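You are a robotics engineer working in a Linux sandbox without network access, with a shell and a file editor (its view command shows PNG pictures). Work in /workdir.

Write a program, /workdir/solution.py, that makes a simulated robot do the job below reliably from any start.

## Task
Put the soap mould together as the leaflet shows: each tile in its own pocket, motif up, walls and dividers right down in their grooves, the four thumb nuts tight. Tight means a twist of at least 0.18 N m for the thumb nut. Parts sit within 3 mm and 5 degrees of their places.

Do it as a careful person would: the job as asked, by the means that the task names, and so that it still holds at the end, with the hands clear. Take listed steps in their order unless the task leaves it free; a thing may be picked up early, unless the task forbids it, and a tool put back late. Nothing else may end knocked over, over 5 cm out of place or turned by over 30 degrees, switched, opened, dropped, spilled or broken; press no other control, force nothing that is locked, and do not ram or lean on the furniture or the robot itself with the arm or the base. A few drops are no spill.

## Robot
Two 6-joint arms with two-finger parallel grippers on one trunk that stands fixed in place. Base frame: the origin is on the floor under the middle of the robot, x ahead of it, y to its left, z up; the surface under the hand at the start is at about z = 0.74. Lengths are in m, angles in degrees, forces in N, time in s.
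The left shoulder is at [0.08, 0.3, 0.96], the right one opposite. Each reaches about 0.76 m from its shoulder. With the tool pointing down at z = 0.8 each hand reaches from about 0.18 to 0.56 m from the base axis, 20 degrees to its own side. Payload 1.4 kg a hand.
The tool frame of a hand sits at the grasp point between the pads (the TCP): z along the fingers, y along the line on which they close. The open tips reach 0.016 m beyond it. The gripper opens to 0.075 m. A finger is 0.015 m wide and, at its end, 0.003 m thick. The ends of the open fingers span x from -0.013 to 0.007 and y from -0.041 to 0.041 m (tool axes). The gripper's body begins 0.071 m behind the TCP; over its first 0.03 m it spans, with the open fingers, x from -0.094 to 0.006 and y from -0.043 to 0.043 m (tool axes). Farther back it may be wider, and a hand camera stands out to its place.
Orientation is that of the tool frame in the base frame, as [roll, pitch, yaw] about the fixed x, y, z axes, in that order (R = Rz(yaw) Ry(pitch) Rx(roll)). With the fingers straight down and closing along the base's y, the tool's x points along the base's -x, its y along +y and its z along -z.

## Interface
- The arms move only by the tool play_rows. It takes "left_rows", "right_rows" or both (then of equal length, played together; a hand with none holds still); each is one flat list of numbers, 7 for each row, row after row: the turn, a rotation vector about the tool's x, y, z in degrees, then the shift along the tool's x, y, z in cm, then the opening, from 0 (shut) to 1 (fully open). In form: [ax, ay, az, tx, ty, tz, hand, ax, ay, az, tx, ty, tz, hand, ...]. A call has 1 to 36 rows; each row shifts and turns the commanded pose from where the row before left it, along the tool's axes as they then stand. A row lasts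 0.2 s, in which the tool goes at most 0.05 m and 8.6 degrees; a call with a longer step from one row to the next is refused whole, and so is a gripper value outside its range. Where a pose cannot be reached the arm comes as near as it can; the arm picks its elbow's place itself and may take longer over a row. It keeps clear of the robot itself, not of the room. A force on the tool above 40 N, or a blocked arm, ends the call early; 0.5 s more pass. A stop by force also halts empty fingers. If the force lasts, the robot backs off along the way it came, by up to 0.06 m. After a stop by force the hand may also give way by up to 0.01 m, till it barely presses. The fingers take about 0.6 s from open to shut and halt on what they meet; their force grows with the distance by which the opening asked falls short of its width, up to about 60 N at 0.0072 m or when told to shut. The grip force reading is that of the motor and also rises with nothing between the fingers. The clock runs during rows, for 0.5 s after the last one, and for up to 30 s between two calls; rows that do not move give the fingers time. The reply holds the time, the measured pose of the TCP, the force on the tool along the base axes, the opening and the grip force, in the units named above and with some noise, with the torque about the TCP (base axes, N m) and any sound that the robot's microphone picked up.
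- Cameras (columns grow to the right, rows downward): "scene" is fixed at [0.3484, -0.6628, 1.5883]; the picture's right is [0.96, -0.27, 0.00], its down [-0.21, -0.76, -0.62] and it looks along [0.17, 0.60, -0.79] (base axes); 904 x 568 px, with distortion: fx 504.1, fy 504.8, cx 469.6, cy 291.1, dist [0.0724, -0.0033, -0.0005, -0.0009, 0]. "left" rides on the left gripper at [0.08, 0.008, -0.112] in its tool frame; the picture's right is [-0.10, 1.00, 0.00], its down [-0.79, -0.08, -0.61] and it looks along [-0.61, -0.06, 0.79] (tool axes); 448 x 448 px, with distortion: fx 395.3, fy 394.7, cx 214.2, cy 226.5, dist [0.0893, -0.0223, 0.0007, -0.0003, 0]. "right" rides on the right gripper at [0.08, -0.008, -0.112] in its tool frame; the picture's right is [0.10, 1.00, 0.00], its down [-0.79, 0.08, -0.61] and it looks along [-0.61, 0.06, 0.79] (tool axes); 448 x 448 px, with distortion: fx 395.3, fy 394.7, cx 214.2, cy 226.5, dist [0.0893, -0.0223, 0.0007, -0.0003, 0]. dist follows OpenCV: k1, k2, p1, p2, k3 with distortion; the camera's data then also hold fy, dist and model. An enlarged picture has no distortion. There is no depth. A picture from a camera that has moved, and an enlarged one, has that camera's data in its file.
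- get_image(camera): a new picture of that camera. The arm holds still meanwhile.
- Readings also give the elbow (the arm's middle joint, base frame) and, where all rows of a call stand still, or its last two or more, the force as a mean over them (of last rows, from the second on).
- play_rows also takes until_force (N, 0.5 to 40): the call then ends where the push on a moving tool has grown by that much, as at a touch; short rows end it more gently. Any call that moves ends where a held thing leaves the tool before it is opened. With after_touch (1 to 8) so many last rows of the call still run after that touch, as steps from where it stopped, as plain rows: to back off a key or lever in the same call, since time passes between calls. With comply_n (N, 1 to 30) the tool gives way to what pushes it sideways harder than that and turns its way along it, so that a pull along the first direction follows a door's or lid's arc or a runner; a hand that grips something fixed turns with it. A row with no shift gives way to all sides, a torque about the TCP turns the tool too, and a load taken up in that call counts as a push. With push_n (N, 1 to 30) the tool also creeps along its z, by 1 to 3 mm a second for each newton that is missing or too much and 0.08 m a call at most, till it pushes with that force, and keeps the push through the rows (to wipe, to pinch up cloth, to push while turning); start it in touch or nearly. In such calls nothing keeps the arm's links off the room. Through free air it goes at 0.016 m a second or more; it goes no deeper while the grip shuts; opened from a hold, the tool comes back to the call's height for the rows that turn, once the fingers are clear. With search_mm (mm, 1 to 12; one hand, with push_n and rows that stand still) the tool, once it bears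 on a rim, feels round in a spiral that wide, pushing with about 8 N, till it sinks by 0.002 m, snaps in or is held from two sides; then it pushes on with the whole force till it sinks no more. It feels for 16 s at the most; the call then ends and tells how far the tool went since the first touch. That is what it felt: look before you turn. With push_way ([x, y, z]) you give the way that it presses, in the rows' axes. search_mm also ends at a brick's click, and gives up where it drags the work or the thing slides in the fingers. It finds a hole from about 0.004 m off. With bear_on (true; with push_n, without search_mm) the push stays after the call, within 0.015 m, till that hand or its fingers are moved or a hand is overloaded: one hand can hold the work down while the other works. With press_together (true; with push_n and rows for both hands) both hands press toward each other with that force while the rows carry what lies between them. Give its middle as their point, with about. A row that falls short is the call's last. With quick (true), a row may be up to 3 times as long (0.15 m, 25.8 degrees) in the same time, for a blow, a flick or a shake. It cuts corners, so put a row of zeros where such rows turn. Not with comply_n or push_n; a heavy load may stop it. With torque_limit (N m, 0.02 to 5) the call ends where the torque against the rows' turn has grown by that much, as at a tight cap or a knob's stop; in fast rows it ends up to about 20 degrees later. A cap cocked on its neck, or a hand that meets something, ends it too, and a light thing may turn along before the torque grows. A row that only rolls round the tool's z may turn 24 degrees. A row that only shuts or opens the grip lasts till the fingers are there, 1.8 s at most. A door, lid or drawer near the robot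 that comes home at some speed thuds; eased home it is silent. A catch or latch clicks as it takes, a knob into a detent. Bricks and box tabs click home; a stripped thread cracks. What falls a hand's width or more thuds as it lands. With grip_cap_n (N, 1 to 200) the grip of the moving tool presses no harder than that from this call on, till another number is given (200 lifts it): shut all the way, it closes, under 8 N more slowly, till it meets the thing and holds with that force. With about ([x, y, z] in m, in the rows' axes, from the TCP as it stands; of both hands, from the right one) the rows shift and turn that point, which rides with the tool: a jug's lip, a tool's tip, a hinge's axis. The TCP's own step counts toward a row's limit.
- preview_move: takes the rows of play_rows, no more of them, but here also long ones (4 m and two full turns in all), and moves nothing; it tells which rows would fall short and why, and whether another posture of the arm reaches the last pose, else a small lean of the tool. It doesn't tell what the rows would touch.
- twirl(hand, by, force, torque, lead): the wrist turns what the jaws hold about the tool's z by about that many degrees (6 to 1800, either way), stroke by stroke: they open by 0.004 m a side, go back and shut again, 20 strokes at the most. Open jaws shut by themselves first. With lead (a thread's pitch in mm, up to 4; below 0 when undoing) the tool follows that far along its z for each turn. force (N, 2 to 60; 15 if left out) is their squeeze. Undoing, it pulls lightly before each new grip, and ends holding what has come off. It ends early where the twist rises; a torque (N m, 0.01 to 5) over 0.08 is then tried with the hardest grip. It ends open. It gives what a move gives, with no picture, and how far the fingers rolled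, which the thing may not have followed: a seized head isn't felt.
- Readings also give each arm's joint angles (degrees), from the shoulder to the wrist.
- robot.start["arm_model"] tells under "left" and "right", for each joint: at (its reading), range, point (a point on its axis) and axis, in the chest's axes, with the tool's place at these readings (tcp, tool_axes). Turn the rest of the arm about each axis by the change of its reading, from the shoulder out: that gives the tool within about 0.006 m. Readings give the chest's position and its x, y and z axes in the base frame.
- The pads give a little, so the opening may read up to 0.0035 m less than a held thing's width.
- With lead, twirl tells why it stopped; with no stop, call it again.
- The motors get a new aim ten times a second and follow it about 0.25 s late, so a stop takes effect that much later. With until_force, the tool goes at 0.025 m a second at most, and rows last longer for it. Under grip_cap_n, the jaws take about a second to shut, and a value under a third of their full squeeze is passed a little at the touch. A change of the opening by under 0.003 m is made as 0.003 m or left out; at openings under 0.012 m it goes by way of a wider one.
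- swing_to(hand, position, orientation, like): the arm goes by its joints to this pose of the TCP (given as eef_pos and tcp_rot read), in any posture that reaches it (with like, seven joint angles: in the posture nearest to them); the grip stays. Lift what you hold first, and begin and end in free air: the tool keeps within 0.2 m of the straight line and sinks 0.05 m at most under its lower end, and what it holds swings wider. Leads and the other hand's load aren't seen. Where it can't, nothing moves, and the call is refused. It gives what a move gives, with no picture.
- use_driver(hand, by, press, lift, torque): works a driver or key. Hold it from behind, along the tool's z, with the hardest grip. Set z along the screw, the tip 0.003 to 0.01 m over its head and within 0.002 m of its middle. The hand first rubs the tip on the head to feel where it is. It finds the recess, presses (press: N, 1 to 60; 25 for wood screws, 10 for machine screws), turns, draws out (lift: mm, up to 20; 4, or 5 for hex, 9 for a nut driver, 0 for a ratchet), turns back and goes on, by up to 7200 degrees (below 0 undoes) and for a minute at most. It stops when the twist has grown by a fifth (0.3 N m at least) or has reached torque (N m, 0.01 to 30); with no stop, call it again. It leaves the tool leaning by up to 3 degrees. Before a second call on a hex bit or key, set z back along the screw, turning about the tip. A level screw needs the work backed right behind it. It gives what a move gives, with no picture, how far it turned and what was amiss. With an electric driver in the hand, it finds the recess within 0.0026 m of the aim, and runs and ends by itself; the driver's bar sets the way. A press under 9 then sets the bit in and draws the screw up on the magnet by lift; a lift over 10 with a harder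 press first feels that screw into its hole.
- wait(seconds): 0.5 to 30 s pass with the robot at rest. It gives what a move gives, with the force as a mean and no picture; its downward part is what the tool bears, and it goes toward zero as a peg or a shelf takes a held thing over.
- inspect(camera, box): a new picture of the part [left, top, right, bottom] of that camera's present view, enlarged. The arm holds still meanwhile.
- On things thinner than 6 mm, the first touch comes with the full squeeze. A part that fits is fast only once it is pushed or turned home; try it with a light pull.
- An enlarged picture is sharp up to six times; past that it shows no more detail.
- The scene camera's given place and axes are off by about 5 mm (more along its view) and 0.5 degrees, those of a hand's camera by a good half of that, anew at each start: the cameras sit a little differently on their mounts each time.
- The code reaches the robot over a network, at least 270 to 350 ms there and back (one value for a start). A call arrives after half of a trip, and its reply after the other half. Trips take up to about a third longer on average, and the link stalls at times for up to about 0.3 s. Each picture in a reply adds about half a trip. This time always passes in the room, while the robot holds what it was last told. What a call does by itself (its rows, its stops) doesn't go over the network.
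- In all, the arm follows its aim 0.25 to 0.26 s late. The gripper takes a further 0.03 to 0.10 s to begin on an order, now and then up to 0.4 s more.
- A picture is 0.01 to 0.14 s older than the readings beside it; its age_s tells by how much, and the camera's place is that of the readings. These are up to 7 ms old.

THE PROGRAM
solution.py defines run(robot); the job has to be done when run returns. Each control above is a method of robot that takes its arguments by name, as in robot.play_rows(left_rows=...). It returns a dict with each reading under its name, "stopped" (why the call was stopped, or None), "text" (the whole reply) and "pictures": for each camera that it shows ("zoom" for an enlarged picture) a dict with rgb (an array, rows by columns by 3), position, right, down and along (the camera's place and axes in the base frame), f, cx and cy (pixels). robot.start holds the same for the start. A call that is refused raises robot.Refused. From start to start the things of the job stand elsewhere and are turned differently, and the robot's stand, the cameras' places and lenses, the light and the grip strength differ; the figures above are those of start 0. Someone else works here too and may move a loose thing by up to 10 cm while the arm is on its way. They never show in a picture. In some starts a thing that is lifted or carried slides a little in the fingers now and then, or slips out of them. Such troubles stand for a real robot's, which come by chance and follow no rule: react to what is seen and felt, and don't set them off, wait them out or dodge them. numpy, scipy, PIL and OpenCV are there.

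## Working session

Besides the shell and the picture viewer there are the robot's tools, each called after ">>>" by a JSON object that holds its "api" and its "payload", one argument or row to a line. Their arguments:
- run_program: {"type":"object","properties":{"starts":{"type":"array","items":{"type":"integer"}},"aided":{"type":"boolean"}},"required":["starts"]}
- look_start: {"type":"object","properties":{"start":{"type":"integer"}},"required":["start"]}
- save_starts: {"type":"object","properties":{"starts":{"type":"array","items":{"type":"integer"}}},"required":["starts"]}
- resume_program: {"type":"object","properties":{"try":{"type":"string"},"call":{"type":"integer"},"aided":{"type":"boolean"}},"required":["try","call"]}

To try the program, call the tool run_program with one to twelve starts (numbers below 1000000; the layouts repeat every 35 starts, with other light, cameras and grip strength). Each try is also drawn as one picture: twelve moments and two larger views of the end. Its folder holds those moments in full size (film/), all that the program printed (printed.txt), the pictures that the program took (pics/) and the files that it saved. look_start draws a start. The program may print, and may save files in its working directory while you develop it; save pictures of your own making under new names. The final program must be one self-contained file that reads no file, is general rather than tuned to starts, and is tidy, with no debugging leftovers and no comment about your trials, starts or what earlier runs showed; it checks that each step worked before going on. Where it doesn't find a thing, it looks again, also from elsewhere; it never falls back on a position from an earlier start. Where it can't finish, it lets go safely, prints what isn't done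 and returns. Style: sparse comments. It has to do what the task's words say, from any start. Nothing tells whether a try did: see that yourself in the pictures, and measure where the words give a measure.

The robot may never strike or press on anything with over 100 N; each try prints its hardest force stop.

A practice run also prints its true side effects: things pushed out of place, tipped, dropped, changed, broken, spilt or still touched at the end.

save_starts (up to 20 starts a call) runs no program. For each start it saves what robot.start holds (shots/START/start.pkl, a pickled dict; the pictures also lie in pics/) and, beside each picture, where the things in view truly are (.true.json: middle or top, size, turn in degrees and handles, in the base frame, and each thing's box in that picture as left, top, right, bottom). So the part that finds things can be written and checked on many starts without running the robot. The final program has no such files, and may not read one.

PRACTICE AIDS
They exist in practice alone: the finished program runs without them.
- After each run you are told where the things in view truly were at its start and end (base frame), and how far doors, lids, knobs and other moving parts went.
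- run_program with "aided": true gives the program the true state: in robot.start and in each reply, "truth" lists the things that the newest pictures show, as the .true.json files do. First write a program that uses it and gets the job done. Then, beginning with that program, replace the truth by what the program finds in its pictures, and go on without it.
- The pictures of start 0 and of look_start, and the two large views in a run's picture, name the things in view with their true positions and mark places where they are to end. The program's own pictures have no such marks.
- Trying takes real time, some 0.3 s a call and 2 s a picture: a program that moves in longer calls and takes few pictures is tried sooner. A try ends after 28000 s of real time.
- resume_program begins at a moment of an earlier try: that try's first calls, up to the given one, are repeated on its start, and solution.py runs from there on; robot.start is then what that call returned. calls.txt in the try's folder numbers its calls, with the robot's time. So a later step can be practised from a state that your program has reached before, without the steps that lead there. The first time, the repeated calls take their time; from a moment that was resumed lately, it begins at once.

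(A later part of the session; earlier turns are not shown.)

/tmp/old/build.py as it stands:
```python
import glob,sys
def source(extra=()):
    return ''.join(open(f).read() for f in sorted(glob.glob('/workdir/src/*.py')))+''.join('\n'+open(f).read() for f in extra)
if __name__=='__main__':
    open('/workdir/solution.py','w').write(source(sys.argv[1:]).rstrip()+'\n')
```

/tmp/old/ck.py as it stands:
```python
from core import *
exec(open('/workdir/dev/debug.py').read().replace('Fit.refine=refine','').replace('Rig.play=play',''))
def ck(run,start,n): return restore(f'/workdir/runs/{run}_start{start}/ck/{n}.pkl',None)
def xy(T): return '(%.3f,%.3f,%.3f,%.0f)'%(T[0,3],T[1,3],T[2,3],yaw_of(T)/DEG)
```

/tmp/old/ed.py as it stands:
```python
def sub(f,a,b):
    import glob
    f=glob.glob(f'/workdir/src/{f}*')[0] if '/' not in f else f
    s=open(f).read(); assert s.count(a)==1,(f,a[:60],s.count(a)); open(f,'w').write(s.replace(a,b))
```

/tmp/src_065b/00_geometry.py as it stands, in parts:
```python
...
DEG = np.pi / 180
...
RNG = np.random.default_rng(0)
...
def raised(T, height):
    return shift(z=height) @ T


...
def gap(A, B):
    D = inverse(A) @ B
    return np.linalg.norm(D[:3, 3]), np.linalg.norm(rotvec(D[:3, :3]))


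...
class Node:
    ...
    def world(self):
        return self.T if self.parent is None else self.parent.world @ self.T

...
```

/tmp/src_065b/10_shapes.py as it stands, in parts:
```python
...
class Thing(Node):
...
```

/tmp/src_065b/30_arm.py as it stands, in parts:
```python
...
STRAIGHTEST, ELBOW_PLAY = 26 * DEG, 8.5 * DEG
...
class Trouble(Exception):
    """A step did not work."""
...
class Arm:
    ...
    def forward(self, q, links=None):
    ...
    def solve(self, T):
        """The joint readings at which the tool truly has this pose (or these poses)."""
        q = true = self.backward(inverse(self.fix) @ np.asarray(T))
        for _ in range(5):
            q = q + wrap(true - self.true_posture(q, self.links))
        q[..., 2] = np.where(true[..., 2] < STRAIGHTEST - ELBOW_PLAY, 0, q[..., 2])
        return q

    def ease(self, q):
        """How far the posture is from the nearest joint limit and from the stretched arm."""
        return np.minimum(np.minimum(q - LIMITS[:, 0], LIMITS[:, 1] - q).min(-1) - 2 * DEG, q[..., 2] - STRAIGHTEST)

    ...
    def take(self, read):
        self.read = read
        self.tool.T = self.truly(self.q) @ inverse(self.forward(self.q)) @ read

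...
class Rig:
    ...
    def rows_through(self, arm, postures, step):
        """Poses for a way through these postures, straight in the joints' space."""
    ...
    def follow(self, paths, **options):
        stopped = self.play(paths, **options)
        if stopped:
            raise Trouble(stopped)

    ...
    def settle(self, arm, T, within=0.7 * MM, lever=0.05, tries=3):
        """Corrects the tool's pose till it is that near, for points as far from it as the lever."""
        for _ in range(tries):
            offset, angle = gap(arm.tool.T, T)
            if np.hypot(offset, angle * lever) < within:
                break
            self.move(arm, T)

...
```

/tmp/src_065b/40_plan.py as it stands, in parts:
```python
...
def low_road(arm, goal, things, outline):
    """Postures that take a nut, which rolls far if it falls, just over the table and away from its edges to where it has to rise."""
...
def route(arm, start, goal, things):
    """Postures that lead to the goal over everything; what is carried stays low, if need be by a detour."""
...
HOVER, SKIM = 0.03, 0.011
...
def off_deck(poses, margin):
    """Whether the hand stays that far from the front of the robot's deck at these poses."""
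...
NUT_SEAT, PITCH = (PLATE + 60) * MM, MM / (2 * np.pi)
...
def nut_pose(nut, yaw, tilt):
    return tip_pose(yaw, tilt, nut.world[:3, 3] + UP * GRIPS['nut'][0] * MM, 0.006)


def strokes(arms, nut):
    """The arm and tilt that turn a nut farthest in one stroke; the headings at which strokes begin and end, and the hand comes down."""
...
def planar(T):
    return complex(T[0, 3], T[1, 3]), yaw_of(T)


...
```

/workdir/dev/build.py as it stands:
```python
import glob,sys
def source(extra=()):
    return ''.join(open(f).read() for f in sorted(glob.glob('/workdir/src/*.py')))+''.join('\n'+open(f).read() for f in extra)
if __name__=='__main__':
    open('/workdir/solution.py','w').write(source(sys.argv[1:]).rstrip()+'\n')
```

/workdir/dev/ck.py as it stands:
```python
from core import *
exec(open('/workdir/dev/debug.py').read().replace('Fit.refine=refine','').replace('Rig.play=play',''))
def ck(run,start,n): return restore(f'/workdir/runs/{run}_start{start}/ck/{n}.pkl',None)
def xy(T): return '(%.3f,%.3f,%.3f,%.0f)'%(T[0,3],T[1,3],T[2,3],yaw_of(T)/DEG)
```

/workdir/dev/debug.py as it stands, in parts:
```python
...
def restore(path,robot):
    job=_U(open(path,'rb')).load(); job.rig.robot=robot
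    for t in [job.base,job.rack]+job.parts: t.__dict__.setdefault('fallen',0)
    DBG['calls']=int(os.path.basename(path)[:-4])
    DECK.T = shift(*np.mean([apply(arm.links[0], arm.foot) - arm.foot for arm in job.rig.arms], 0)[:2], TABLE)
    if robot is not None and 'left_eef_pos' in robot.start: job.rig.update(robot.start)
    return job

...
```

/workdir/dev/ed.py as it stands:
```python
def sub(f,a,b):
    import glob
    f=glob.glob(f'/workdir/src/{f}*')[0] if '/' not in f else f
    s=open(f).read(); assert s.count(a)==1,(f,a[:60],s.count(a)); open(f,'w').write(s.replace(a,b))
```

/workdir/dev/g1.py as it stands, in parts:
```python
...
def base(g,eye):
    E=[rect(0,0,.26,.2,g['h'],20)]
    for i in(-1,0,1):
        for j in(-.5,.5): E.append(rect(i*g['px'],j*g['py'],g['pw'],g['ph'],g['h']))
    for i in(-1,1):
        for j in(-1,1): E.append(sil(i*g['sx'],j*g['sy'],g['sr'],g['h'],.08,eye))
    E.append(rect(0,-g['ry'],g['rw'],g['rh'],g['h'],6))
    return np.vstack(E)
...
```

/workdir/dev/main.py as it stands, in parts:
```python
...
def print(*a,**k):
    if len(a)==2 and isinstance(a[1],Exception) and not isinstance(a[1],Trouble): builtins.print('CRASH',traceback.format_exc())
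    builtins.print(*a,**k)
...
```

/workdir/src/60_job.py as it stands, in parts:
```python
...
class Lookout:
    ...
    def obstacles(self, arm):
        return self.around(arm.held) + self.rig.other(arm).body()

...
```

```bash
cd /workdir && grep -H -B3 '!! in.*cannot reach there' runs/0{55,56,58,63,65}_*/printed.txt | cut -c1-190 | grep -v '^--' | head -70
```

```text
runs/055_start212/printed.txt-[171 356s]    misfit [ 0.7  0.1 12.8  0.3 -0.4  0. ] xy 0.8 z 12.4..13.1
runs/055_start212/printed.txt-[174 360s]  fit watch 0.76/1147 yellow 0.68/182 [-1.1 -0.2 -1.7  0.   2.6 -0.1]|base 0.78/965 [-0.5 -0.6  0.   0.   0.   0. ] [-1.  -0.4 -1.9 -0.1 -0.1  0.1] [ 
runs/055_start212/printed.txt-[174 360s]    misfit [-1.1 -2.4  6.2 -0.3  2.7 -0.3] xy 2.6 z 4.4..7.9
runs/055_start212/printed.txt:[174 360s] !! in place the right arm cannot reach there
runs/055_start215/printed.txt-[120 293s]  fit sight 0.86/127 base 0.86/127 [-8.2  0.5  0.   0.   0.   0.3]|long wall 0.00/0 [-0.  0.  0.  0.  0.  0.]|long wall 0.00/0 [ 0.  0.  0.  0.  0. -0
runs/055_start215/printed.txt-[120 294s] > drag_base (0.426,-0.047,0.740,-180)
runs/055_start215/printed.txt-[123 301s]  fit sight 0.84/592 base 0.83/341 [-0.9  0.9  0.   0.   0.  -0. ]|long wall 0.82/95 [ 0.1  0.8  0.   0.   0.  -0.3]|long wall 0.83/92 [-0.9  0.5  0. 
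runs/055_start215/printed.txt:[123 301s] !! in drag_base the right arm cannot reach there
runs/056_start221/printed.txt-[593 1588s] > tighten slot nut
runs/056_start221/printed.txt-[596 1595s]  fit follow_nut 0.76/342 base 0.00/0 [-0.1  5.2  0.   0.   0.   0.3] [ 0.5  0.2  0.9 -0.1  0.1  0.1]
runs/056_start221/printed.txt-[600 1608s]   twist True 12 [-0.03, -0.12, 0.01] w 24.5 14.0
runs/056_start221/printed.txt:[600 1608s] !! in tighten the left arm cannot reach there
runs/056_start221/printed.txt-[608 1637s] > tighten slot nut
runs/056_start221/printed.txt-[610 1644s]  fit follow_nut 0.77/346 base 0.00/0 [ 0.5  5.9  0.   0.   0.  -0.3] [ 0.2  0.3 -0.  -0.1  0.1  0.1]
runs/056_start221/printed.txt-[612 1657s]   twist True 12 [-0.04, -0.07, 0.07] w 25.0 8.0
runs/056_start221/printed.txt:[612 1657s] !! in tighten the left arm cannot reach there
runs/056_start221/printed.txt-[620 1684s] > tighten slot nut
runs/056_start221/printed.txt-[622 1689s]  fit follow_nut 0.76/310 base 0.00/0 [ 0.8  6.   0.   0.   0.  -0.3] [ 0.2  0.3 -0.1 -0.1  0.1  0.1]
runs/056_start221/printed.txt-[625 1702s]   twist True 12 [-0.01, -0.12, 0.1] w 25.0 11.0
runs/056_start221/printed.txt:[625 1702s] !! in tighten the left arm cannot reach there
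runs/056_start221/printed.txt-[633 1730s] > tighten slot nut
runs/056_start221/printed.txt-[635 1735s]  fit follow_nut 0.75/344 base 0.00/0 [-0.8  6.8  0.   0.   0.   0. ] [ 0.3  0.2  0.1 -0.2  0.1  0.1]
runs/056_start221/printed.txt-[638 1747s]   twist True 12 [-0.05, 0.05, 0.04] w 24.5 7.7
runs/056_start221/printed.txt:[638 1747s] !! in tighten the left arm cannot reach there
runs/056_start225/printed.txt-[1306 4173s]    misfit [-6.2  2.7 41.3 -0.  -6.6 -0.5] xy 6.8 z 31.5..51.2
runs/056_start225/printed.txt-[1309 4183s]  fit watch 0.68/1412 long divider 0.72/212 [-1.7 -0.  -0.2 -0.  -0.1  0.1]|base 0.52/210 [-1.6  0.7  0.   0.   0.  -0. ] [ 0.5  0.8  1.  -0.1  0.1 
runs/056_start225/printed.txt-[1309 4183s]    misfit [-7.3  4.2 42.9  0.4 -5.8  0.2] xy 7.8 z 34.2..51.6
runs/056_start225/printed.txt:[1309 4183s] !! in place the left arm cannot reach there
runs/056_start225/printed.txt-[1662 4971s] > pick left cross divider(0.547,0.368,0.746,92) cost 5.9 lean -4 tilt 20 at 13 open 24
runs/056_start225/printed.txt-[1664 4973s]  fit sight 0.79/259 rack 0.78/184 [  2.6 -13.4   0.    0.    0.    0. ] [ 1.3  1.1  3.   0.2  0.2 -0.1]
runs/056_start225/printed.txt-[1666 4974s]  fit sight 0.77/261 rack 0.76/164 [-0.9  0.8  0.   0.   0.   0.2] [-0.2 -0.4  0.8 -0.2  0.   0.1]
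runs/056_start225/printed.txt:[1666 4974s] !! in pick the left arm cannot reach there
runs/056_start228/printed.txt-[557 1482s] > slide left rack(0.508,0.321,0.740,-89) (0.006,-0.009,0.036,168) (0.135,0.029,0.000,-0) 
runs/056_start228/printed.txt-[560 1493s]  fit sight 0.87/304 rack 0.87/304 [ 0.5  1.   0.   0.   0.  -0.9] [-0.   0.1 -1.2 -0.3 -0.2 -0. ]
runs/056_start228/printed.txt-[562 1495s]  fit sight 0.88/283 rack 0.88/283 [ 0.  -0.1  0.   0.   0.  -0. ] [ 0.   0.1 -0.1  0.  -0.2 -0. ]
runs/056_start228/printed.txt:[563 1496s] !! in slide the left arm cannot reach there
runs/058_start231/printed.txt-[612 1088s]  fit sight 0.79/117 bar 0.79/117 [ 2.  -9.1  0.   0.   0.  -0.7] [-0.4 -4.4  3.3  0.6  0.1  0.2]
runs/058_start231/printed.txt-[614 1089s]  fit sight 0.81/135 bar 0.81/135 [-0.6 -2.1  0.   0.   0.   0. ] [ 0.7 -1.6  0.4  0.2  0.1  0. ]
runs/058_start231/printed.txt-[616 1090s]  fit sight 0.80/131 bar 0.80/131 [ 0.1 -0.7  0.   0.   0.  -0.1] [-0.2 -1.9  1.4  0.3  0.   0. ]
runs/058_start231/printed.txt:[616 1090s] !! in slide the right arm cannot reach there
runs/058_start238/printed.txt-[558 1112s]    misfit [ 3.4  0.6 46.1  0.1 -3.1 -0.1] xy 3.5 z 41.5..50.7
runs/058_start238/printed.txt-[561 1122s]  fit watch 0.58/1659 long divider 0.59/189 [ 5.8 -0.  -2.5  0.1 -8.9  0.2]|base 0.59/287 [ 2.2 -6.2  0.   0.   0.   0.2] [-1.8  0.   3.5  0.4  0.1  
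runs/058_start238/printed.txt-[561 1122s]    misfit [ 7.9 -6.5 36.  -0.3 -8.2  0.1] xy 8.8 z 23.7..48.3
runs/058_start238/printed.txt:[561 1122s] !! in place the left arm cannot reach there
runs/058_start239/printed.txt-[500 866s]  fit sight 0.76/357 base 0.82/50 [ 1.1 -0.7  0.   0.   0.  -0.2]|rack 0.78/193 [-0.3  5.4  0.   0.   0.  -0.1] [ 0.5 -0.3  1.   0.2  0.3 -0.1]
runs/058_start239/printed.txt-[502 868s]  fit sight 0.75/412 base 0.82/53 [-0.5  0.5  0.   0.   0.   0.4]|rack 0.79/195 [-1.5 -0.6  0.   0.   0.   0.2] [-1.7  0.3 -2.3 -0.1  0.   0. ]
runs/058_start239/printed.txt-[504 869s]  fit sight 0.72/383 base 0.83/50 [-0.3  0.2  0.   0.   0.  -0. ]|rack 0.78/200 [-0.3  0.2  0.   0.   0.  -0. ] [-0.4 -0.2 -0.6 -0.1 -0.   0. ]
runs/058_start239/printed.txt:[504 869s] !! in pick the left arm cannot reach there
runs/063_start245/printed.txt-[115 350s]    misfit [-1.  -0.2 10.8  0.1 -0.5  0. ] xy 1.0 z 10.5..11.2
runs/063_start245/printed.txt-[118 355s]  fit watch 0.74/1027 yellow 0.80/139 [-0.8 -0.  -0.8 -0.   2.  -0. ]|base 0.73/888 [-0.1  0.8  0.   0.   0.   0. ] [ 1.  -0.2  0.6 -0.1 -0.  -0. ] [-
runs/063_start245/printed.txt-[118 355s]    misfit [-1.4  0.5  3.2 -0.   1.9  0.1] xy 1.4 z 2.0..4.4
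runs/063_start245/printed.txt:[118 355s] !! in place the right arm cannot reach there
runs/063_start249/printed.txt-[819 1928s]  fit follow_nut 0.82/484 base 0.00/0 [ 3.2 -2.3  0.   0.   0.   0.1] [ 0.3  0.1  0.3  0.2 -0.  -0.1]
runs/063_start249/printed.txt-[822 1939s]   twist True 12 [-0.17, -0.19, 0.05] w 23.8 13.7
runs/063_start249/printed.txt-[824 1943s]  fit follow_nut 0.82/454 base 0.00/0 [ 0.7 -5.5  0.   0.   0.  -0.6] [ 0.6  0.4  1.9 -0.1 -0.1  0. ]
runs/063_start249/printed.txt:[824 1943s] !! in tighten the left arm cannot reach there
runs/065_start257/printed.txt-[673 1389s] > slide left rack(0.530,0.213,0.740,-85) (-0.000,-0.043,0.036,152) (0.133,0.053,0.000,-3) 
runs/065_start257/printed.txt-[676 1400s]  fit sight 0.83/358 base 0.76/44 [0.8 0.4 0.  0.  0.  0.2]|rack 0.85/287 [-0.3  0.   0.   0.   0.   0. ] [-0.2  0.1 -1.  -0.2 -0.1  0. ]
runs/065_start257/printed.txt-[678 1402s]  fit sight 0.85/359 base 0.80/44 [0.7 0.6 0.  0.  0.  0. ]|rack 0.86/288 [-0.8  0.3  0.   0.   0.   0.2] [-0.7  0.1 -0.8 -0.2 -0.1  0. ]
runs/065_start257/printed.txt:[679 1403s] !! in slide the left arm cannot reach there
```

```bash
cd /workdir && cat > /tmp/e2.py <<'EOF'
from ed import sub
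sub('30','''            for arm, aim in aims.items():
                arm.aimed = arm.read if stopped else aim
''','''            cut_short = stopped or 'out of reach' in self.reply['text']
            for arm, aim in aims.items():
                arm.aimed = arm.read if cut_short else aim
''')
sub('30','''            if stopped:
                return stopped
            for arm in aims if''','''            if cut_short:
                return stopped
            for arm in aims if''')
sub('60','''    def swing(self, arm, T, opening=None):
        goal = arm.solve(T) if np.ndim(T) == 2 else T
        if arm.ease(goal) < -6 * DEG:
            raise Trouble(f'the {arm.name} arm cannot reach there')
        if opening is not None and not arm.held:
            arm.asked = opening
        things = self.obstacles(arm)
        way = low_road(arm, goal, things, self.outline) if arm.held and arm.held.kind == 'nut' else []
        way += route(arm, way[-1] if way else arm.q, goal, things) or [goal]
        self.rig.follow({arm: self.rig.rows_through(arm, way, 0.028 if arm.held else 0.04)})
        arm.fix = np.eye(4)
        arm.take(arm.read)
''','''    def head_for(self, arm, goal, opening=WIDEST):
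        """Takes an arm over everything towards a posture, and tells whether it got there."""
        if opening is not None and not arm.held:
            arm.asked = opening
        things = self.obstacles(arm)
        way = low_road(arm, goal, things, self.outline) if arm.held and arm.held.kind == 'nut' else []
        for _ in range(3):
            way += route(arm, way[-1] if way else arm.q, goal, things) or [goal]
            self.rig.follow({arm: self.rig.rows_through(arm, way, 0.028 if arm.held else 0.04)})
            arm.fix = np.eye(4)
            arm.take(arm.read)
            if np.less(gap(arm.aimed, arm.forward(goal)), (0.025, 8 * DEG)).all():
                return True
            way = [arm.q + TUCK] * int(arm.q[1] > 30 * DEG)
        return False

    def swing(self, arm, T, opening=None):
        goal = arm.solve(T) if np.ndim(T) == 2 else T
        if arm.ease(goal) < -6 * DEG or not self.head_for(arm, goal, opening):
            raise Trouble(f'the {arm.name} arm cannot reach there')
''')
sub('60','self.swing(arm, postures[worth.argmax()], WIDEST)','self.head_for(arm, postures[worth.argmax()])')
sub('60','''            self.swing(arm, q, WIDEST)
            views.append''','''            self.head_for(arm, q)
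            views.append''')
sub('60','''            self.swing(arm, q, WIDEST)
            whole''','''            self.head_for(arm, q)
            whole''')
sub('60','''        if best[1] is not None:
            self.swing(arm, best[1], WIDEST)
        return best[1] is not None
''','''        return best[1] is not None and self.head_for(arm, best[1])
''')
sub('30','''WIDEST = 0.075
''','''TUCK = np.array([0, -6, 6, 0, 0, 0]) * DEG
WIDEST = 0.075
''')
sub('70','''            paths[arm] = self.rig.rows_through(arm, [q, q - (0.25, 0, 0, 0, 0, 0)], 0.02)
        self.rig.follow(paths)
''','''            paths[arm] = self.rig.rows_through(arm, [q, q + outwards], 0.02)
        try:
            self.rig.follow(paths)
        except Trouble:
            upper = max(arms, key=lambda arm: RNG.normal(arm.tool.T[2, 3], 0.07))
            self.rig.follow({upper: self.rig.rows_through(upper, [upper.q + RNG.random() * TUCK + outwards / 3], 0.02)})
            raise
''')
sub('70','''        paths = {}
        for arm in arms:
            q = arm.solve''','''        paths, outwards = {}, np.array([-14, 0, 0, 0, 0, 0]) * DEG
        for arm in arms:
            q = arm.solve''')
sub('70','''            if gap(arm.tool.T, nut_pose(nut, start, tilt))[0] > 0.025:
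                raise Trouble('a finger has caught on the mould')
            rig.settle(arm, nut_pose(nut, start, tilt), 0.0018, 0, tries=1)
            rig.settle(arm, nut_pose(nut, start, tilt), 0.0035, 0, tries=1)
            if gap(arm.tool.T, nut_pose(nut, start, tilt))[0] > 0.006:
''','''            T = nut_pose(nut, start, tilt)
            if gap(arm.tool.T, T)[0] > 0.025:
                raise Trouble('a finger has caught on the mould')
            rig.settle(arm, raised(T, np.clip(arm.tool.T[2, 3] - T[2, 3], 0, REGRIP)), 0.005, 0, tries=2)
            rig.settle(arm, T, 0.0018, 0, tries=1)
            rig.settle(arm, T, 0.0035, 0, tries=1)
            if gap(arm.tool.T, T)[0] > 0.006:
''')
sub('70','(yaw - a) * PITCH if yaw <= a else 0.012)','(yaw - a) * PITCH if yaw <= a else REGRIP)')
sub('40','HOVER, SKIM = 0.03, 0.011','HOVER, REGRIP, SKIM = 0.03, 0.012, 0.011')
EOF
PYTHONPATH=dev python /tmp/e2.py && cd dev && cat > q65.py <<'EOF'
from ck import *
import glob,collections
def strokes2(arms, nut, bends, w):
    options = []
    for arm, tilt in itertools.product(arms, np.array([0, 8, 15, 22, 30, 36]) * DEG):
        yaws = np.angle(planar(nut.world)[0] - complex(*arm.foot[:2])) + np.arange(150, -150, -3) * DEG
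        poses = np.array([nut_pose(nut, yaw, tilt) for yaw in yaws])
        q = arm.solve([raised(poses, REGRIP), raised(poses, HOVER)])
        on, over = arm.ease(q)
        for bend in np.array(bends)*DEG:
          good = (on > 4 * DEG) & (q[0, :, 2] > STRAIGHTEST + bend) & off_deck(poses, 0.003)
          for fine, run in itertools.groupby(range(len(yaws)), good.__getitem__):
            run = list(run)
            entry = max(run[:len(run) // 2 + 1], key=lambda i: min(over[i], 5 * DEG))
            if fine and len(run) > 10 and over[entry] > -2 * DEG:
                worth = 3 * DEG * len(run) - w * tilt + 6 * bend
                options.append((worth, arm, tilt, yaws[run[0]], yaws[run[-1]], yaws[entry]))
    return max(options, key=lambda option: option[0])[1:]
res=collections.defaultdict(list)
for d in sorted(glob.glob('/workdir/runs/0[56][3568]_start*')):
    n=[int(os.path.basename(f)[:-4]) for f in glob.glob(d+'/ck/*.pkl')]
    if not n: continue
    try: j=restore(f'{d}/ck/{max(n)}.pkl',None)
    except Exception as e: print(d,e); continue
    if sum(s.done for s in j.slots)<14: continue
    for a in j.rig.arms: a.fix=np.eye(4)
    for s in j.steps[-1]:
        nut=Thing('nut',j.base.world@s.poses[0])
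        for k,f in dict(old=lambda:strokes(j.rig.arms,nut),a=lambda:strokes2(j.rig.arms,nut,(3,9,15),1.5),b=lambda:strokes2(j.rig.arms,nut,(3,10,17),3),c=lambda:strokes2(j.rig.arms,nut,(3,10,17),4.5)).items():
            try:
                arm,tilt,first,last,entry=f()
                q=arm.solve([raised(nut_pose(nut,y,tilt),.012) for y in (first,last)])
                res[k].append((tilt/DEG,(first-last)/DEG,q[:,2].min()/DEG,q[:,3].max()/DEG))
            except Exception as e: print(d,k,e)
for k,v in res.items():
    v=np.array(v); print(k,len(v),collections.Counter(v[:,0].round().astype(int).tolist()),'stroke',np.percentile(v[:,1],(0,10,50)),'elbow',np.percentile(v[:,2],(0,10,25,50)),'q4',np.percentile(v[:,3],(100,90,75)))
EOF
time python q65.py
```

```text
/workdir/runs/063_start247 old no hand can turn a nut there
/workdir/runs/063_start247 a max() iterable argument is empty
/workdir/runs/063_start247 b max() iterable argument is empty
/workdir/runs/063_start247 c max() iterable argument is empty
/workdir/runs/063_start247 old no hand can turn a nut there
/workdir/runs/063_start247 a max() iterable argument is empty
/workdir/runs/063_start247 b max() iterable argument is empty
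/workdir/runs/063_start247 c max() iterable argument is empty
/workdir/runs/063_start247 old no hand can turn a nut there
/workdir/runs/063_start247 a max() iterable argument is empty
/workdir/runs/063_start247 b max() iterable argument is empty
/workdir/runs/063_start247 c max() iterable argument is empty
/workdir/runs/063_start247 old no hand can turn a nut there
/workdir/runs/063_start247 a max() iterable argument is empty
/workdir/runs/063_start247 b max() iterable argument is empty
/workdir/runs/063_start247 c max() iterable argument is empty
old 180 Counter({0: 96, 8: 33, 15: 16, 22: 16, 30: 16, 36: 3}) stroke [126. 144. 231.] elbow [31.95 37.19 39.37 86.09] q4 [84.85 79.32 74.75]
a 180 Counter({0: 95, 8: 31, 30: 23, 15: 13, 22: 12, 36: 6}) stroke [126. 144. 231.] elbow [41.01 41.48 43.2  90.1 ] q4 [81.91 77.78 73.48]
b 180 Counter({0: 93, 8: 33, 22: 27, 15: 15, 30: 12}) stroke [108.  128.7 231. ] elbow [43.03 43.38 44.27 90.1 ] q4 [81.91 77.14 71.77]
c 180 Counter({0: 93, 8: 34, 22: 30, 15: 18, 30: 5}) stroke [ 96.  125.7 231. ] elbow [36.81 43.34 44.25 90.1 ] q4 [81.91 77.77 71.71]
real	1m4.433s
user	1m4.501s
sys	0m0.012s
```

```bash
cd /workdir && cat > /tmp/e3.py <<'EOF'
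from ed import sub
sub('40','''np.array([0, 8, 15, 22, 30, 36]) * DEG, (8 * DEG, 14 * DEG)):''','''np.radians([0, 8, 15, 22, 30, 36]), np.radians([3, 10, 17])):''')
sub('40','''        q = arm.solve([poses, raised(poses, HOVER)])
        on, over''','''        q = arm.solve([raised(poses, REGRIP), raised(poses, HOVER)])
        on, over''')
sub('40','- 1.5 * tilt + 6 * bend','- 3 * tilt + 6 * bend')
EOF
PYTHONPATH=dev python /tmp/e3.py && echo "DBG['limit']=7000" > dev/o.py && python dev/build.py dev/debug.py dev/main.py dev/o.py && python -c "import solution"
```

```text
(no output)
```

>>> {"api": "resume_program", "payload": {
  "try": "065_start256",
  "call": 647
}}

```text
start 256: the program ran to its end; ended at 1955 s after 390 calls; force stops 0; side effects: none; picture: runs/066_start256/film.png
truly, at the start (base frame, m): mould base middle [0.481, -0.047, 0.786], turned -87.0 degrees; pink motif tile middle [0.557, -0.346, 0.747], turned -104.0 degrees; yellow motif tile middle [0.343, -0.429, 0.747], turned 25.0 degrees; teal motif tile middle [0.459, -0.271, 0.747], turned -116.0 degrees; purple motif tile middle [0.36, -0.237, 0.747], turned -81.0 degrees; orange motif tile middle [0.531, -0.445, 0.747], turned -179.0 degrees; blue motif tile middle [0.342, -0.315, 0.747], turned -97.0 degrees; long wall middle [0.317, 0.304, 0.765], turned -88.0 degrees; end wall middle [0.441, 0.307, 0.765], turned 89.0 degrees; cross divider middle [0.615, 0.222, 0.771], turned -64.0 degrees; clamp bar middle [0.68, -0.39, 0.745], turned 108.0 degrees; long wall middle [0.393, 0.258, 0.765], turned 93.0 degrees; end wall middle [0.494, 0.236, 0.765], turned -104.0 degrees; cross divider middle [0.65, 0.239, 0.771], turned -64.0 degrees; clamp bar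 middle [0.686, -0.042, 0.745], turned -79.0 degrees; long divider middle [0.579, 0.204, 0.771], turned -64.0 degrees
truly, at the end (base frame, m): mould base middle [0.449, -0.013, 0.786], turned -85.0 degrees; pink motif tile middle [0.483, 0.048, 0.762], turned -85.0 degrees; yellow motif tile middle [0.487, -0.009, 0.762], turned 95.0 degrees; teal motif tile middle [0.492, -0.066, 0.762], turned -85.0 degrees; purple motif tile middle [0.405, 0.04, 0.762], turned -85.0 degrees; orange motif tile middle [0.41, -0.016, 0.762], turned -85.0 degrees; blue motif tile middle [0.416, -0.073, 0.762], turned -85.0 degrees; long wall middle [0.366, -0.021, 0.785], turned -85.0 degrees; cross divider middle [0.452, -0.041, 0.785], turned 5.0 degrees; clamp bar middle [0.438, 0.091, 0.815], turned -174.0 degrees; long wall middle [0.532, -0.005, 0.785], turned 95.0 degrees; end wall middle [0.458, -0.102, 0.785], turned 5.0 degrees; cross divider middle [0.447, 0.015, 0.785], turned 5.0 degrees; clamp bar middle [0.459, -0.116, 0.815], turned -175.0 degrees; long divider middle [0.449, -0.013, 0.785], turned -85.0 degrees; thumb nut middle [0.356, 0.083, 0.827], turned -2.0 degrees
w by the amount asked; the commanded pose is now the measured one
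[1033 2072s] TEXT ["right joints allow a turn about the tool's z of: [200.0, -30.0]", 'stopped in row 8 (right hand): the torque grew by the amount asked; the commanded pose is now the measured one']
[1033 2072s]   twist True 0.45 [-0.08, -0.14, -0.05] w 23.4 59.2
The mould is put together.
[1037 2079s] END 19 done; MB 176 cpu 39
                                                                                                                                                                                                                                                                                                                                                                                                                                                                                                                                                                                                                                                                                                                                                                                                                                                                                                                                                                                                                                                                                                                                                                                                                                                                                                                                                                                                                                                                                                                                                                                                                                                                                                                                                                                                                                                                                                                                                                                                                                                                                                                                                    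                                .
```

```bash
cd /workdir && grep -n -E '^\[[0-9]+ [0-9]+s\] (>|!!|STOPPED|  found)' runs/066_start256/printed.txt | cut -c1-170; grep twist runs/066_start256/printed.txt | grep 0.45 | cut -c1-120
```

```text
2:[647 791s] > recover
3:[647 791s] > search
8:[655 803s]   found LOST []
9:[655 803s] > tighten slot nut
45:[726 1134s] STOPPED play_rows stopped in row 4 (left hand): the torque grew by the amount asked; the commanded pose is now the measured one
48:[729 1138s] > return_rack
49:[729 1138s] > pick right nut(0.323,-0.121,0.740,0) cost 1.8 lean 0 tilt 15 at -2 open 42
51:[739 1149s] > place right slot nut (0.104,0.084,0.086,80)
64:[759 1212s] > tighten slot nut
118:[871 1570s] STOPPED play_rows stopped in row 8 (right hand): the torque grew by the amount asked; the commanded pose is now the measured one
121:[874 1575s] > return_rack
122:[874 1575s] > pick left nut(0.551,0.352,0.740,94) cost 0.0 lean 0 tilt 5 at 0 open 42
124:[883 1584s] > place left slot nut (-0.104,-0.084,0.086,80)
133:[898 1618s] > tighten slot nut
160:[952 1820s] STOPPED play_rows stopped in row 4 (left hand): the torque grew by the amount asked; the commanded pose is now the measured one
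163:[955 1824s] > return_rack
164:[955 1824s] > pick right nut(0.423,-0.335,0.740,-23) cost 0.0 lean 0 tilt 5 at -0 open 42
167:[965 1833s] > place right slot nut (0.104,-0.084,0.086,60)
176:[979 1860s] > tighten slot nut
203:[1033 2072s] STOPPED play_rows stopped in row 8 (right hand): the torque grew by the amount asked; the commanded pose is now the measured one
[706 1022s]   twist True 0.45 [0.02, 0.11, 0.06] w 23.9 58.5
[707 1032s]   twist True 0.45 [0.0, 0.15, 0.05] w 23.9 59.0
[708 1043s]   twist True 0.45 [0.07, -0.02, 0.05] w 23.9 59.1
[709 1052s]   twist True 0.45 [0.09, 0.18, 0.05] w 23.9 58.3
[710 1061s]   twist True 0.45 [0.16, 0.15, 0.05] w 23.8 58.8
[716 1080s]   twist True 0.45 [-0.2, -0.28, 0.04] w 23.5 59.3
[717 1089s]   twist True 0.45 [0.08, 0.18, 0.07] w 23.5 59.2
[718 1099s]   twist True 0.45 [0.06, 0.22, 0.06] w 23.5 58.9
[719 1108s]   twist True 0.45 [0.1, -0.3, 0.07] w 23.5 58.3
[720 1119s]   twist True 0.45 [0.19, 0.28, 0.22] w 23.5 59.0
[726 1134s]   twist True 0.45 [-0.11, -0.08, -0.03] w 23.2 59.0
[839 1421s]   twist True 0.45 [-0.07, 0.03, 0.04] w 23.7 59.0
[840 1431s]   twist True 0.45 [0.22, 0.01, 0.07] w 23.7 59.0
[841 1440s]   twist True 0.45 [0.07, 0.14, 0.04] w 23.7 59.2
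[847 1457s]   twist True 0.45 [-0.04, -0.14, 0.06] w 23.8 59.1
[848 1466s]   twist True 0.45 [0.01, -0.06, 0.01] w 23.7 59.3
[849 1475s]   twist True 0.45 [0.13, 0.06, 0.05] w 23.7 58.8
[855 1495s]   twist True 0.45 [-0.09, -0.19, -0.01] w 23.9 57.7
[856 1504s]   twist True 0.45 [0.09, 0.15, 0.02] w 23.9 58.0
[857 1513s]   twist True 0.45 [0.1, 0.09, 0.04] w 23.7 56.9
[863 1533s]   twist True 0.45 [-0.1, -0.18, 0.04] w 23.9 58.8
[864 1541s]   twist True 0.45 [0.04, 0.1, 0.08] w 23.9 59.0
[865 1549s]   twist True 0.45 [0.02, 0.12, 0.09] w 23.7 59.4
[871 1570s]   twist True 0.45 [-0.08, 0.08, 0.02] w 23.2 59.3
[941 1769s]   twist True 0.45 [0.05, -0.07, 0.06] w 24.4 59.2
[942 1776s]   twist True 0.45 [-0.06, -0.04, 0.03] w 24.4 59.4
[943 1782s]   twist True 0.45 [0.26, -0.17, 0.03] w 24.4 59.3
[944 1789s]   twist True 0.45 [0.05, -0.38, 0.04] w 24.4 59.5
[945 1796s]   twist True 0.45 [0.21, 0.14, 0.08] w 24.4 58.8
[946 1804s]   twist True 0.45 [0.19, 0.09, 0.32] w 24.4 59.1
[952 1820s]   twist True 0.45 [-0.03, -0.07, -0.05] w 23.5 59.2
[1022 2017s]   twist True 0.45 [-0.05, 0.08, 0.07] w 24.1 58.6
[1023 2023s]   twist True 0.45 [-0.07, -0.02, 0.07] w 23.9 59.4
[1024 2031s]   twist True 0.45 [-0.03, -0.02, 0.03] w 23.9 59.3
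[1025 2038s]   twist True 0.45 [-0.21, 0.08, 0.06] w 23.9 58.9
[1026 2045s]   twist True 0.45 [-0.24, 0.33, 0.06] w 23.9 59.5
[1027 2052s]   twist True 0.45 [0.06, -0.18, 0.12] w 23.9 59.1
[1033 2072s]   twist True 0.45 [-0.08, -0.14, -0.05] w 23.4 59.2
```

```bash
cd /workdir && echo "DBG['until']=lambda job: True" > dev/o.py && python dev/build.py dev/debug.py dev/main.py dev/o.py && python -c "import solution" && python -m pyflakes --version 2>/dev/null
```

```text
(no output)
```

>>> {"api": "run_program", "payload": {
  "starts": [255]
}}

```text
start 255: the program ran to its end; ended at 221 s after 84 calls; force stops 0; side effects: none; picture: runs/067_start255/film.png
truly, at the start (base frame, m): mould base middle [0.449, -0.017, 0.786], turned -97.0 degrees; pink motif tile middle [0.344, -0.325, 0.747], turned -110.0 degrees; yellow motif tile middle [0.244, -0.513, 0.747], turned -113.0 degrees; teal motif tile middle [0.389, -0.211, 0.747], turned -93.0 degrees; purple motif tile middle [0.252, -0.203, 0.747], turned -4.0 degrees; orange motif tile middle [0.35, -0.448, 0.747], turned -72.0 degrees; blue motif tile middle [0.237, -0.356, 0.747], turned 161.0 degrees; long wall middle [0.238, 0.401, 0.765], turned 96.0 degrees; end wall middle [0.347, 0.233, 0.765], turned 89.0 degrees; cross divider middle [0.483, 0.319, 0.771], turned -82.0 degrees; clamp bar middle [0.507, -0.334, 0.745], turned -86.0 degrees; long wall middle [0.301, 0.215, 0.765], turned 86.0 degrees; end wall middle [0.388, 0.255, 0.765], turned -89.0 degrees; cross divider middle [0.523, 0.325, 0.771], turned -82.0 degrees; clamp bar middle [0.645, -0.287, 0.745], turned 115.0 degrees; long divider middle [0.443, 0.313, 0.771], turned -82.0 degrees
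truly, at the end (base frame, m): mould base middle [0.449, -0.017, 0.786], turned -97.0 degrees; pink motif tile middle [0.344, -0.325, 0.747], turned -110.0 degrees; yellow motif tile middle [0.244, -0.513, 0.747], turned -113.0 degrees; teal motif tile middle [0.389, -0.211, 0.747], turned -93.0 degrees; purple motif tile middle [0.252, -0.203, 0.747], turned -4.0 degrees; orange motif tile middle [0.35, -0.448, 0.747], turned -72.0 degrees; blue motif tile middle [0.237, -0.356, 0.747], turned 161.0 degrees; long wall middle [0.238, 0.401, 0.765], turned 96.0 degrees; end wall middle [0.347, 0.233, 0.765], turned 89.0 degrees; cross divider middle [0.483, 0.319, 0.771], turned -82.0 degrees; clamp bar middle [0.507, -0.334, 0.745], turned -86.0 degrees; long wall middle [0.301, 0.215, 0.765], turned 86.0 degrees; end wall middle [0.388, 0.255, 0.765], turned -89.0 degrees; cross divider middle [0.523, 0.325, 0.771], turned -82.0 degrees; clamp bar middle [0.645, -0.287, 0.745], turned 115.0 degrees; long divider middle [0.443, 0.313, 0.771], turned -82.0 degrees
-0.333,0.740,-85) bar(0.637,-0.285,0.740,-65) nut(0.287,-0.018,0.740,-0) nut(0.232,0.049,0.740,0) nut(0.243,-0.007,0.740,-0) purple(0.244,-0.203,0.740,87) long wall(0.290,0.215,0.740,86) long wall(0.228,0.401,0.740,97) end wall(0.337,0.233,0.740,89) end wall(0.376,0.251,0.740,-89) nut(0.219,-0.058,0.740,0) yellow(0.239,-0.514,0.740,157) LOST []
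[84 168s] stop
[84 168s] END 0 done; MB 292 cpu 39
                                                                                                                                                                                                                                                                                                                                                                                                                                                                                                                                                                                                                                                                                                                                                                                                                                                                                                                                                                                                                                                                                                                                                                                                                                                                                                                                                                                                                                                                                                                                                                                                                                                                                                                                                                                                                                                                                                                                                                                                                                                                                                                                                                                    .
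```

```bash
cd /workdir && python dev/build.py && python -c "import solution" && rm -rf /tmp/src_068 && cp -r src /tmp/src_068 && grep -n -E '#|print\(|open\(|DBG|truth|pickle' solution.py | cut -c1-170; wc solution.py; head -20 solution.py
```

```text
16:# ---------------------------------------------------------------- poses
130:# ---------------------------------------------------------------- the parts' shapes (given in mm)
320:# ---------------------------------------------------------------- fitting shapes to pictures
322:# Sections of a finger: height, back and front along the tool's x, and thickness, in mm.
591:# ---------------------------------------------------------------- the arms
875:# ---------------------------------------------------------------- planning
1065:# ---------------------------------------------------------------- taking parts and giving them to their places
1067:# For each kind: the fingertips' height over its underside, their places along it, and how far the tool may lean across it.
1071:# How far a part travels straight down into its place.
1311:# ---------------------------------------------------------------- moving things about on the table (places are complex numbers)
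1317:def footprint(thing):
1326:        local = (footprint(thing) - spots[:, None]) * np.exp(-1j * (yaws + 0 * spots.real))[:, None]
1333:    points = np.concatenate([footprint(t) + side for t in things for side in (0.05j, -0.05j)])
1482:# ---------------------------------------------------------------- finding things anywhere on the table
1484:# Logarithms of red and of blue over green.
1942:# ---------------------------------------------------------------- what is known of the table, and how the hands look at it
2077:        # A shift that both arms seem to have is mostly the scene camera's error about the base.
2308:# ---------------------------------------------------------------- what the hands do
2637:# ---------------------------------------------------------------- the job
2901:                print('Trouble:', trouble)
2914:                print('Trouble:', trouble)
2921:        print('Not done: ' + '; '.join(left) if left else 'The mould is put together.')
  2925  20351 156797 solution.py
"""Assembles the soap mould with two soft arms, guided by edge models fitted to the cameras' pictures."""
import functools
import itertools
import math

import cv2
import numpy as np

MM = 0.001
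DEG = np.pi / 180
TABLE = 0.74
UP = np.array([0.0, 0.0, 1.0])
RNG = np.random.default_rng(0)


# ---------------------------------------------------------------- poses

def turn(vector):
    return cv2.Rodrigues(np.asarray(vector, float))[0]
```

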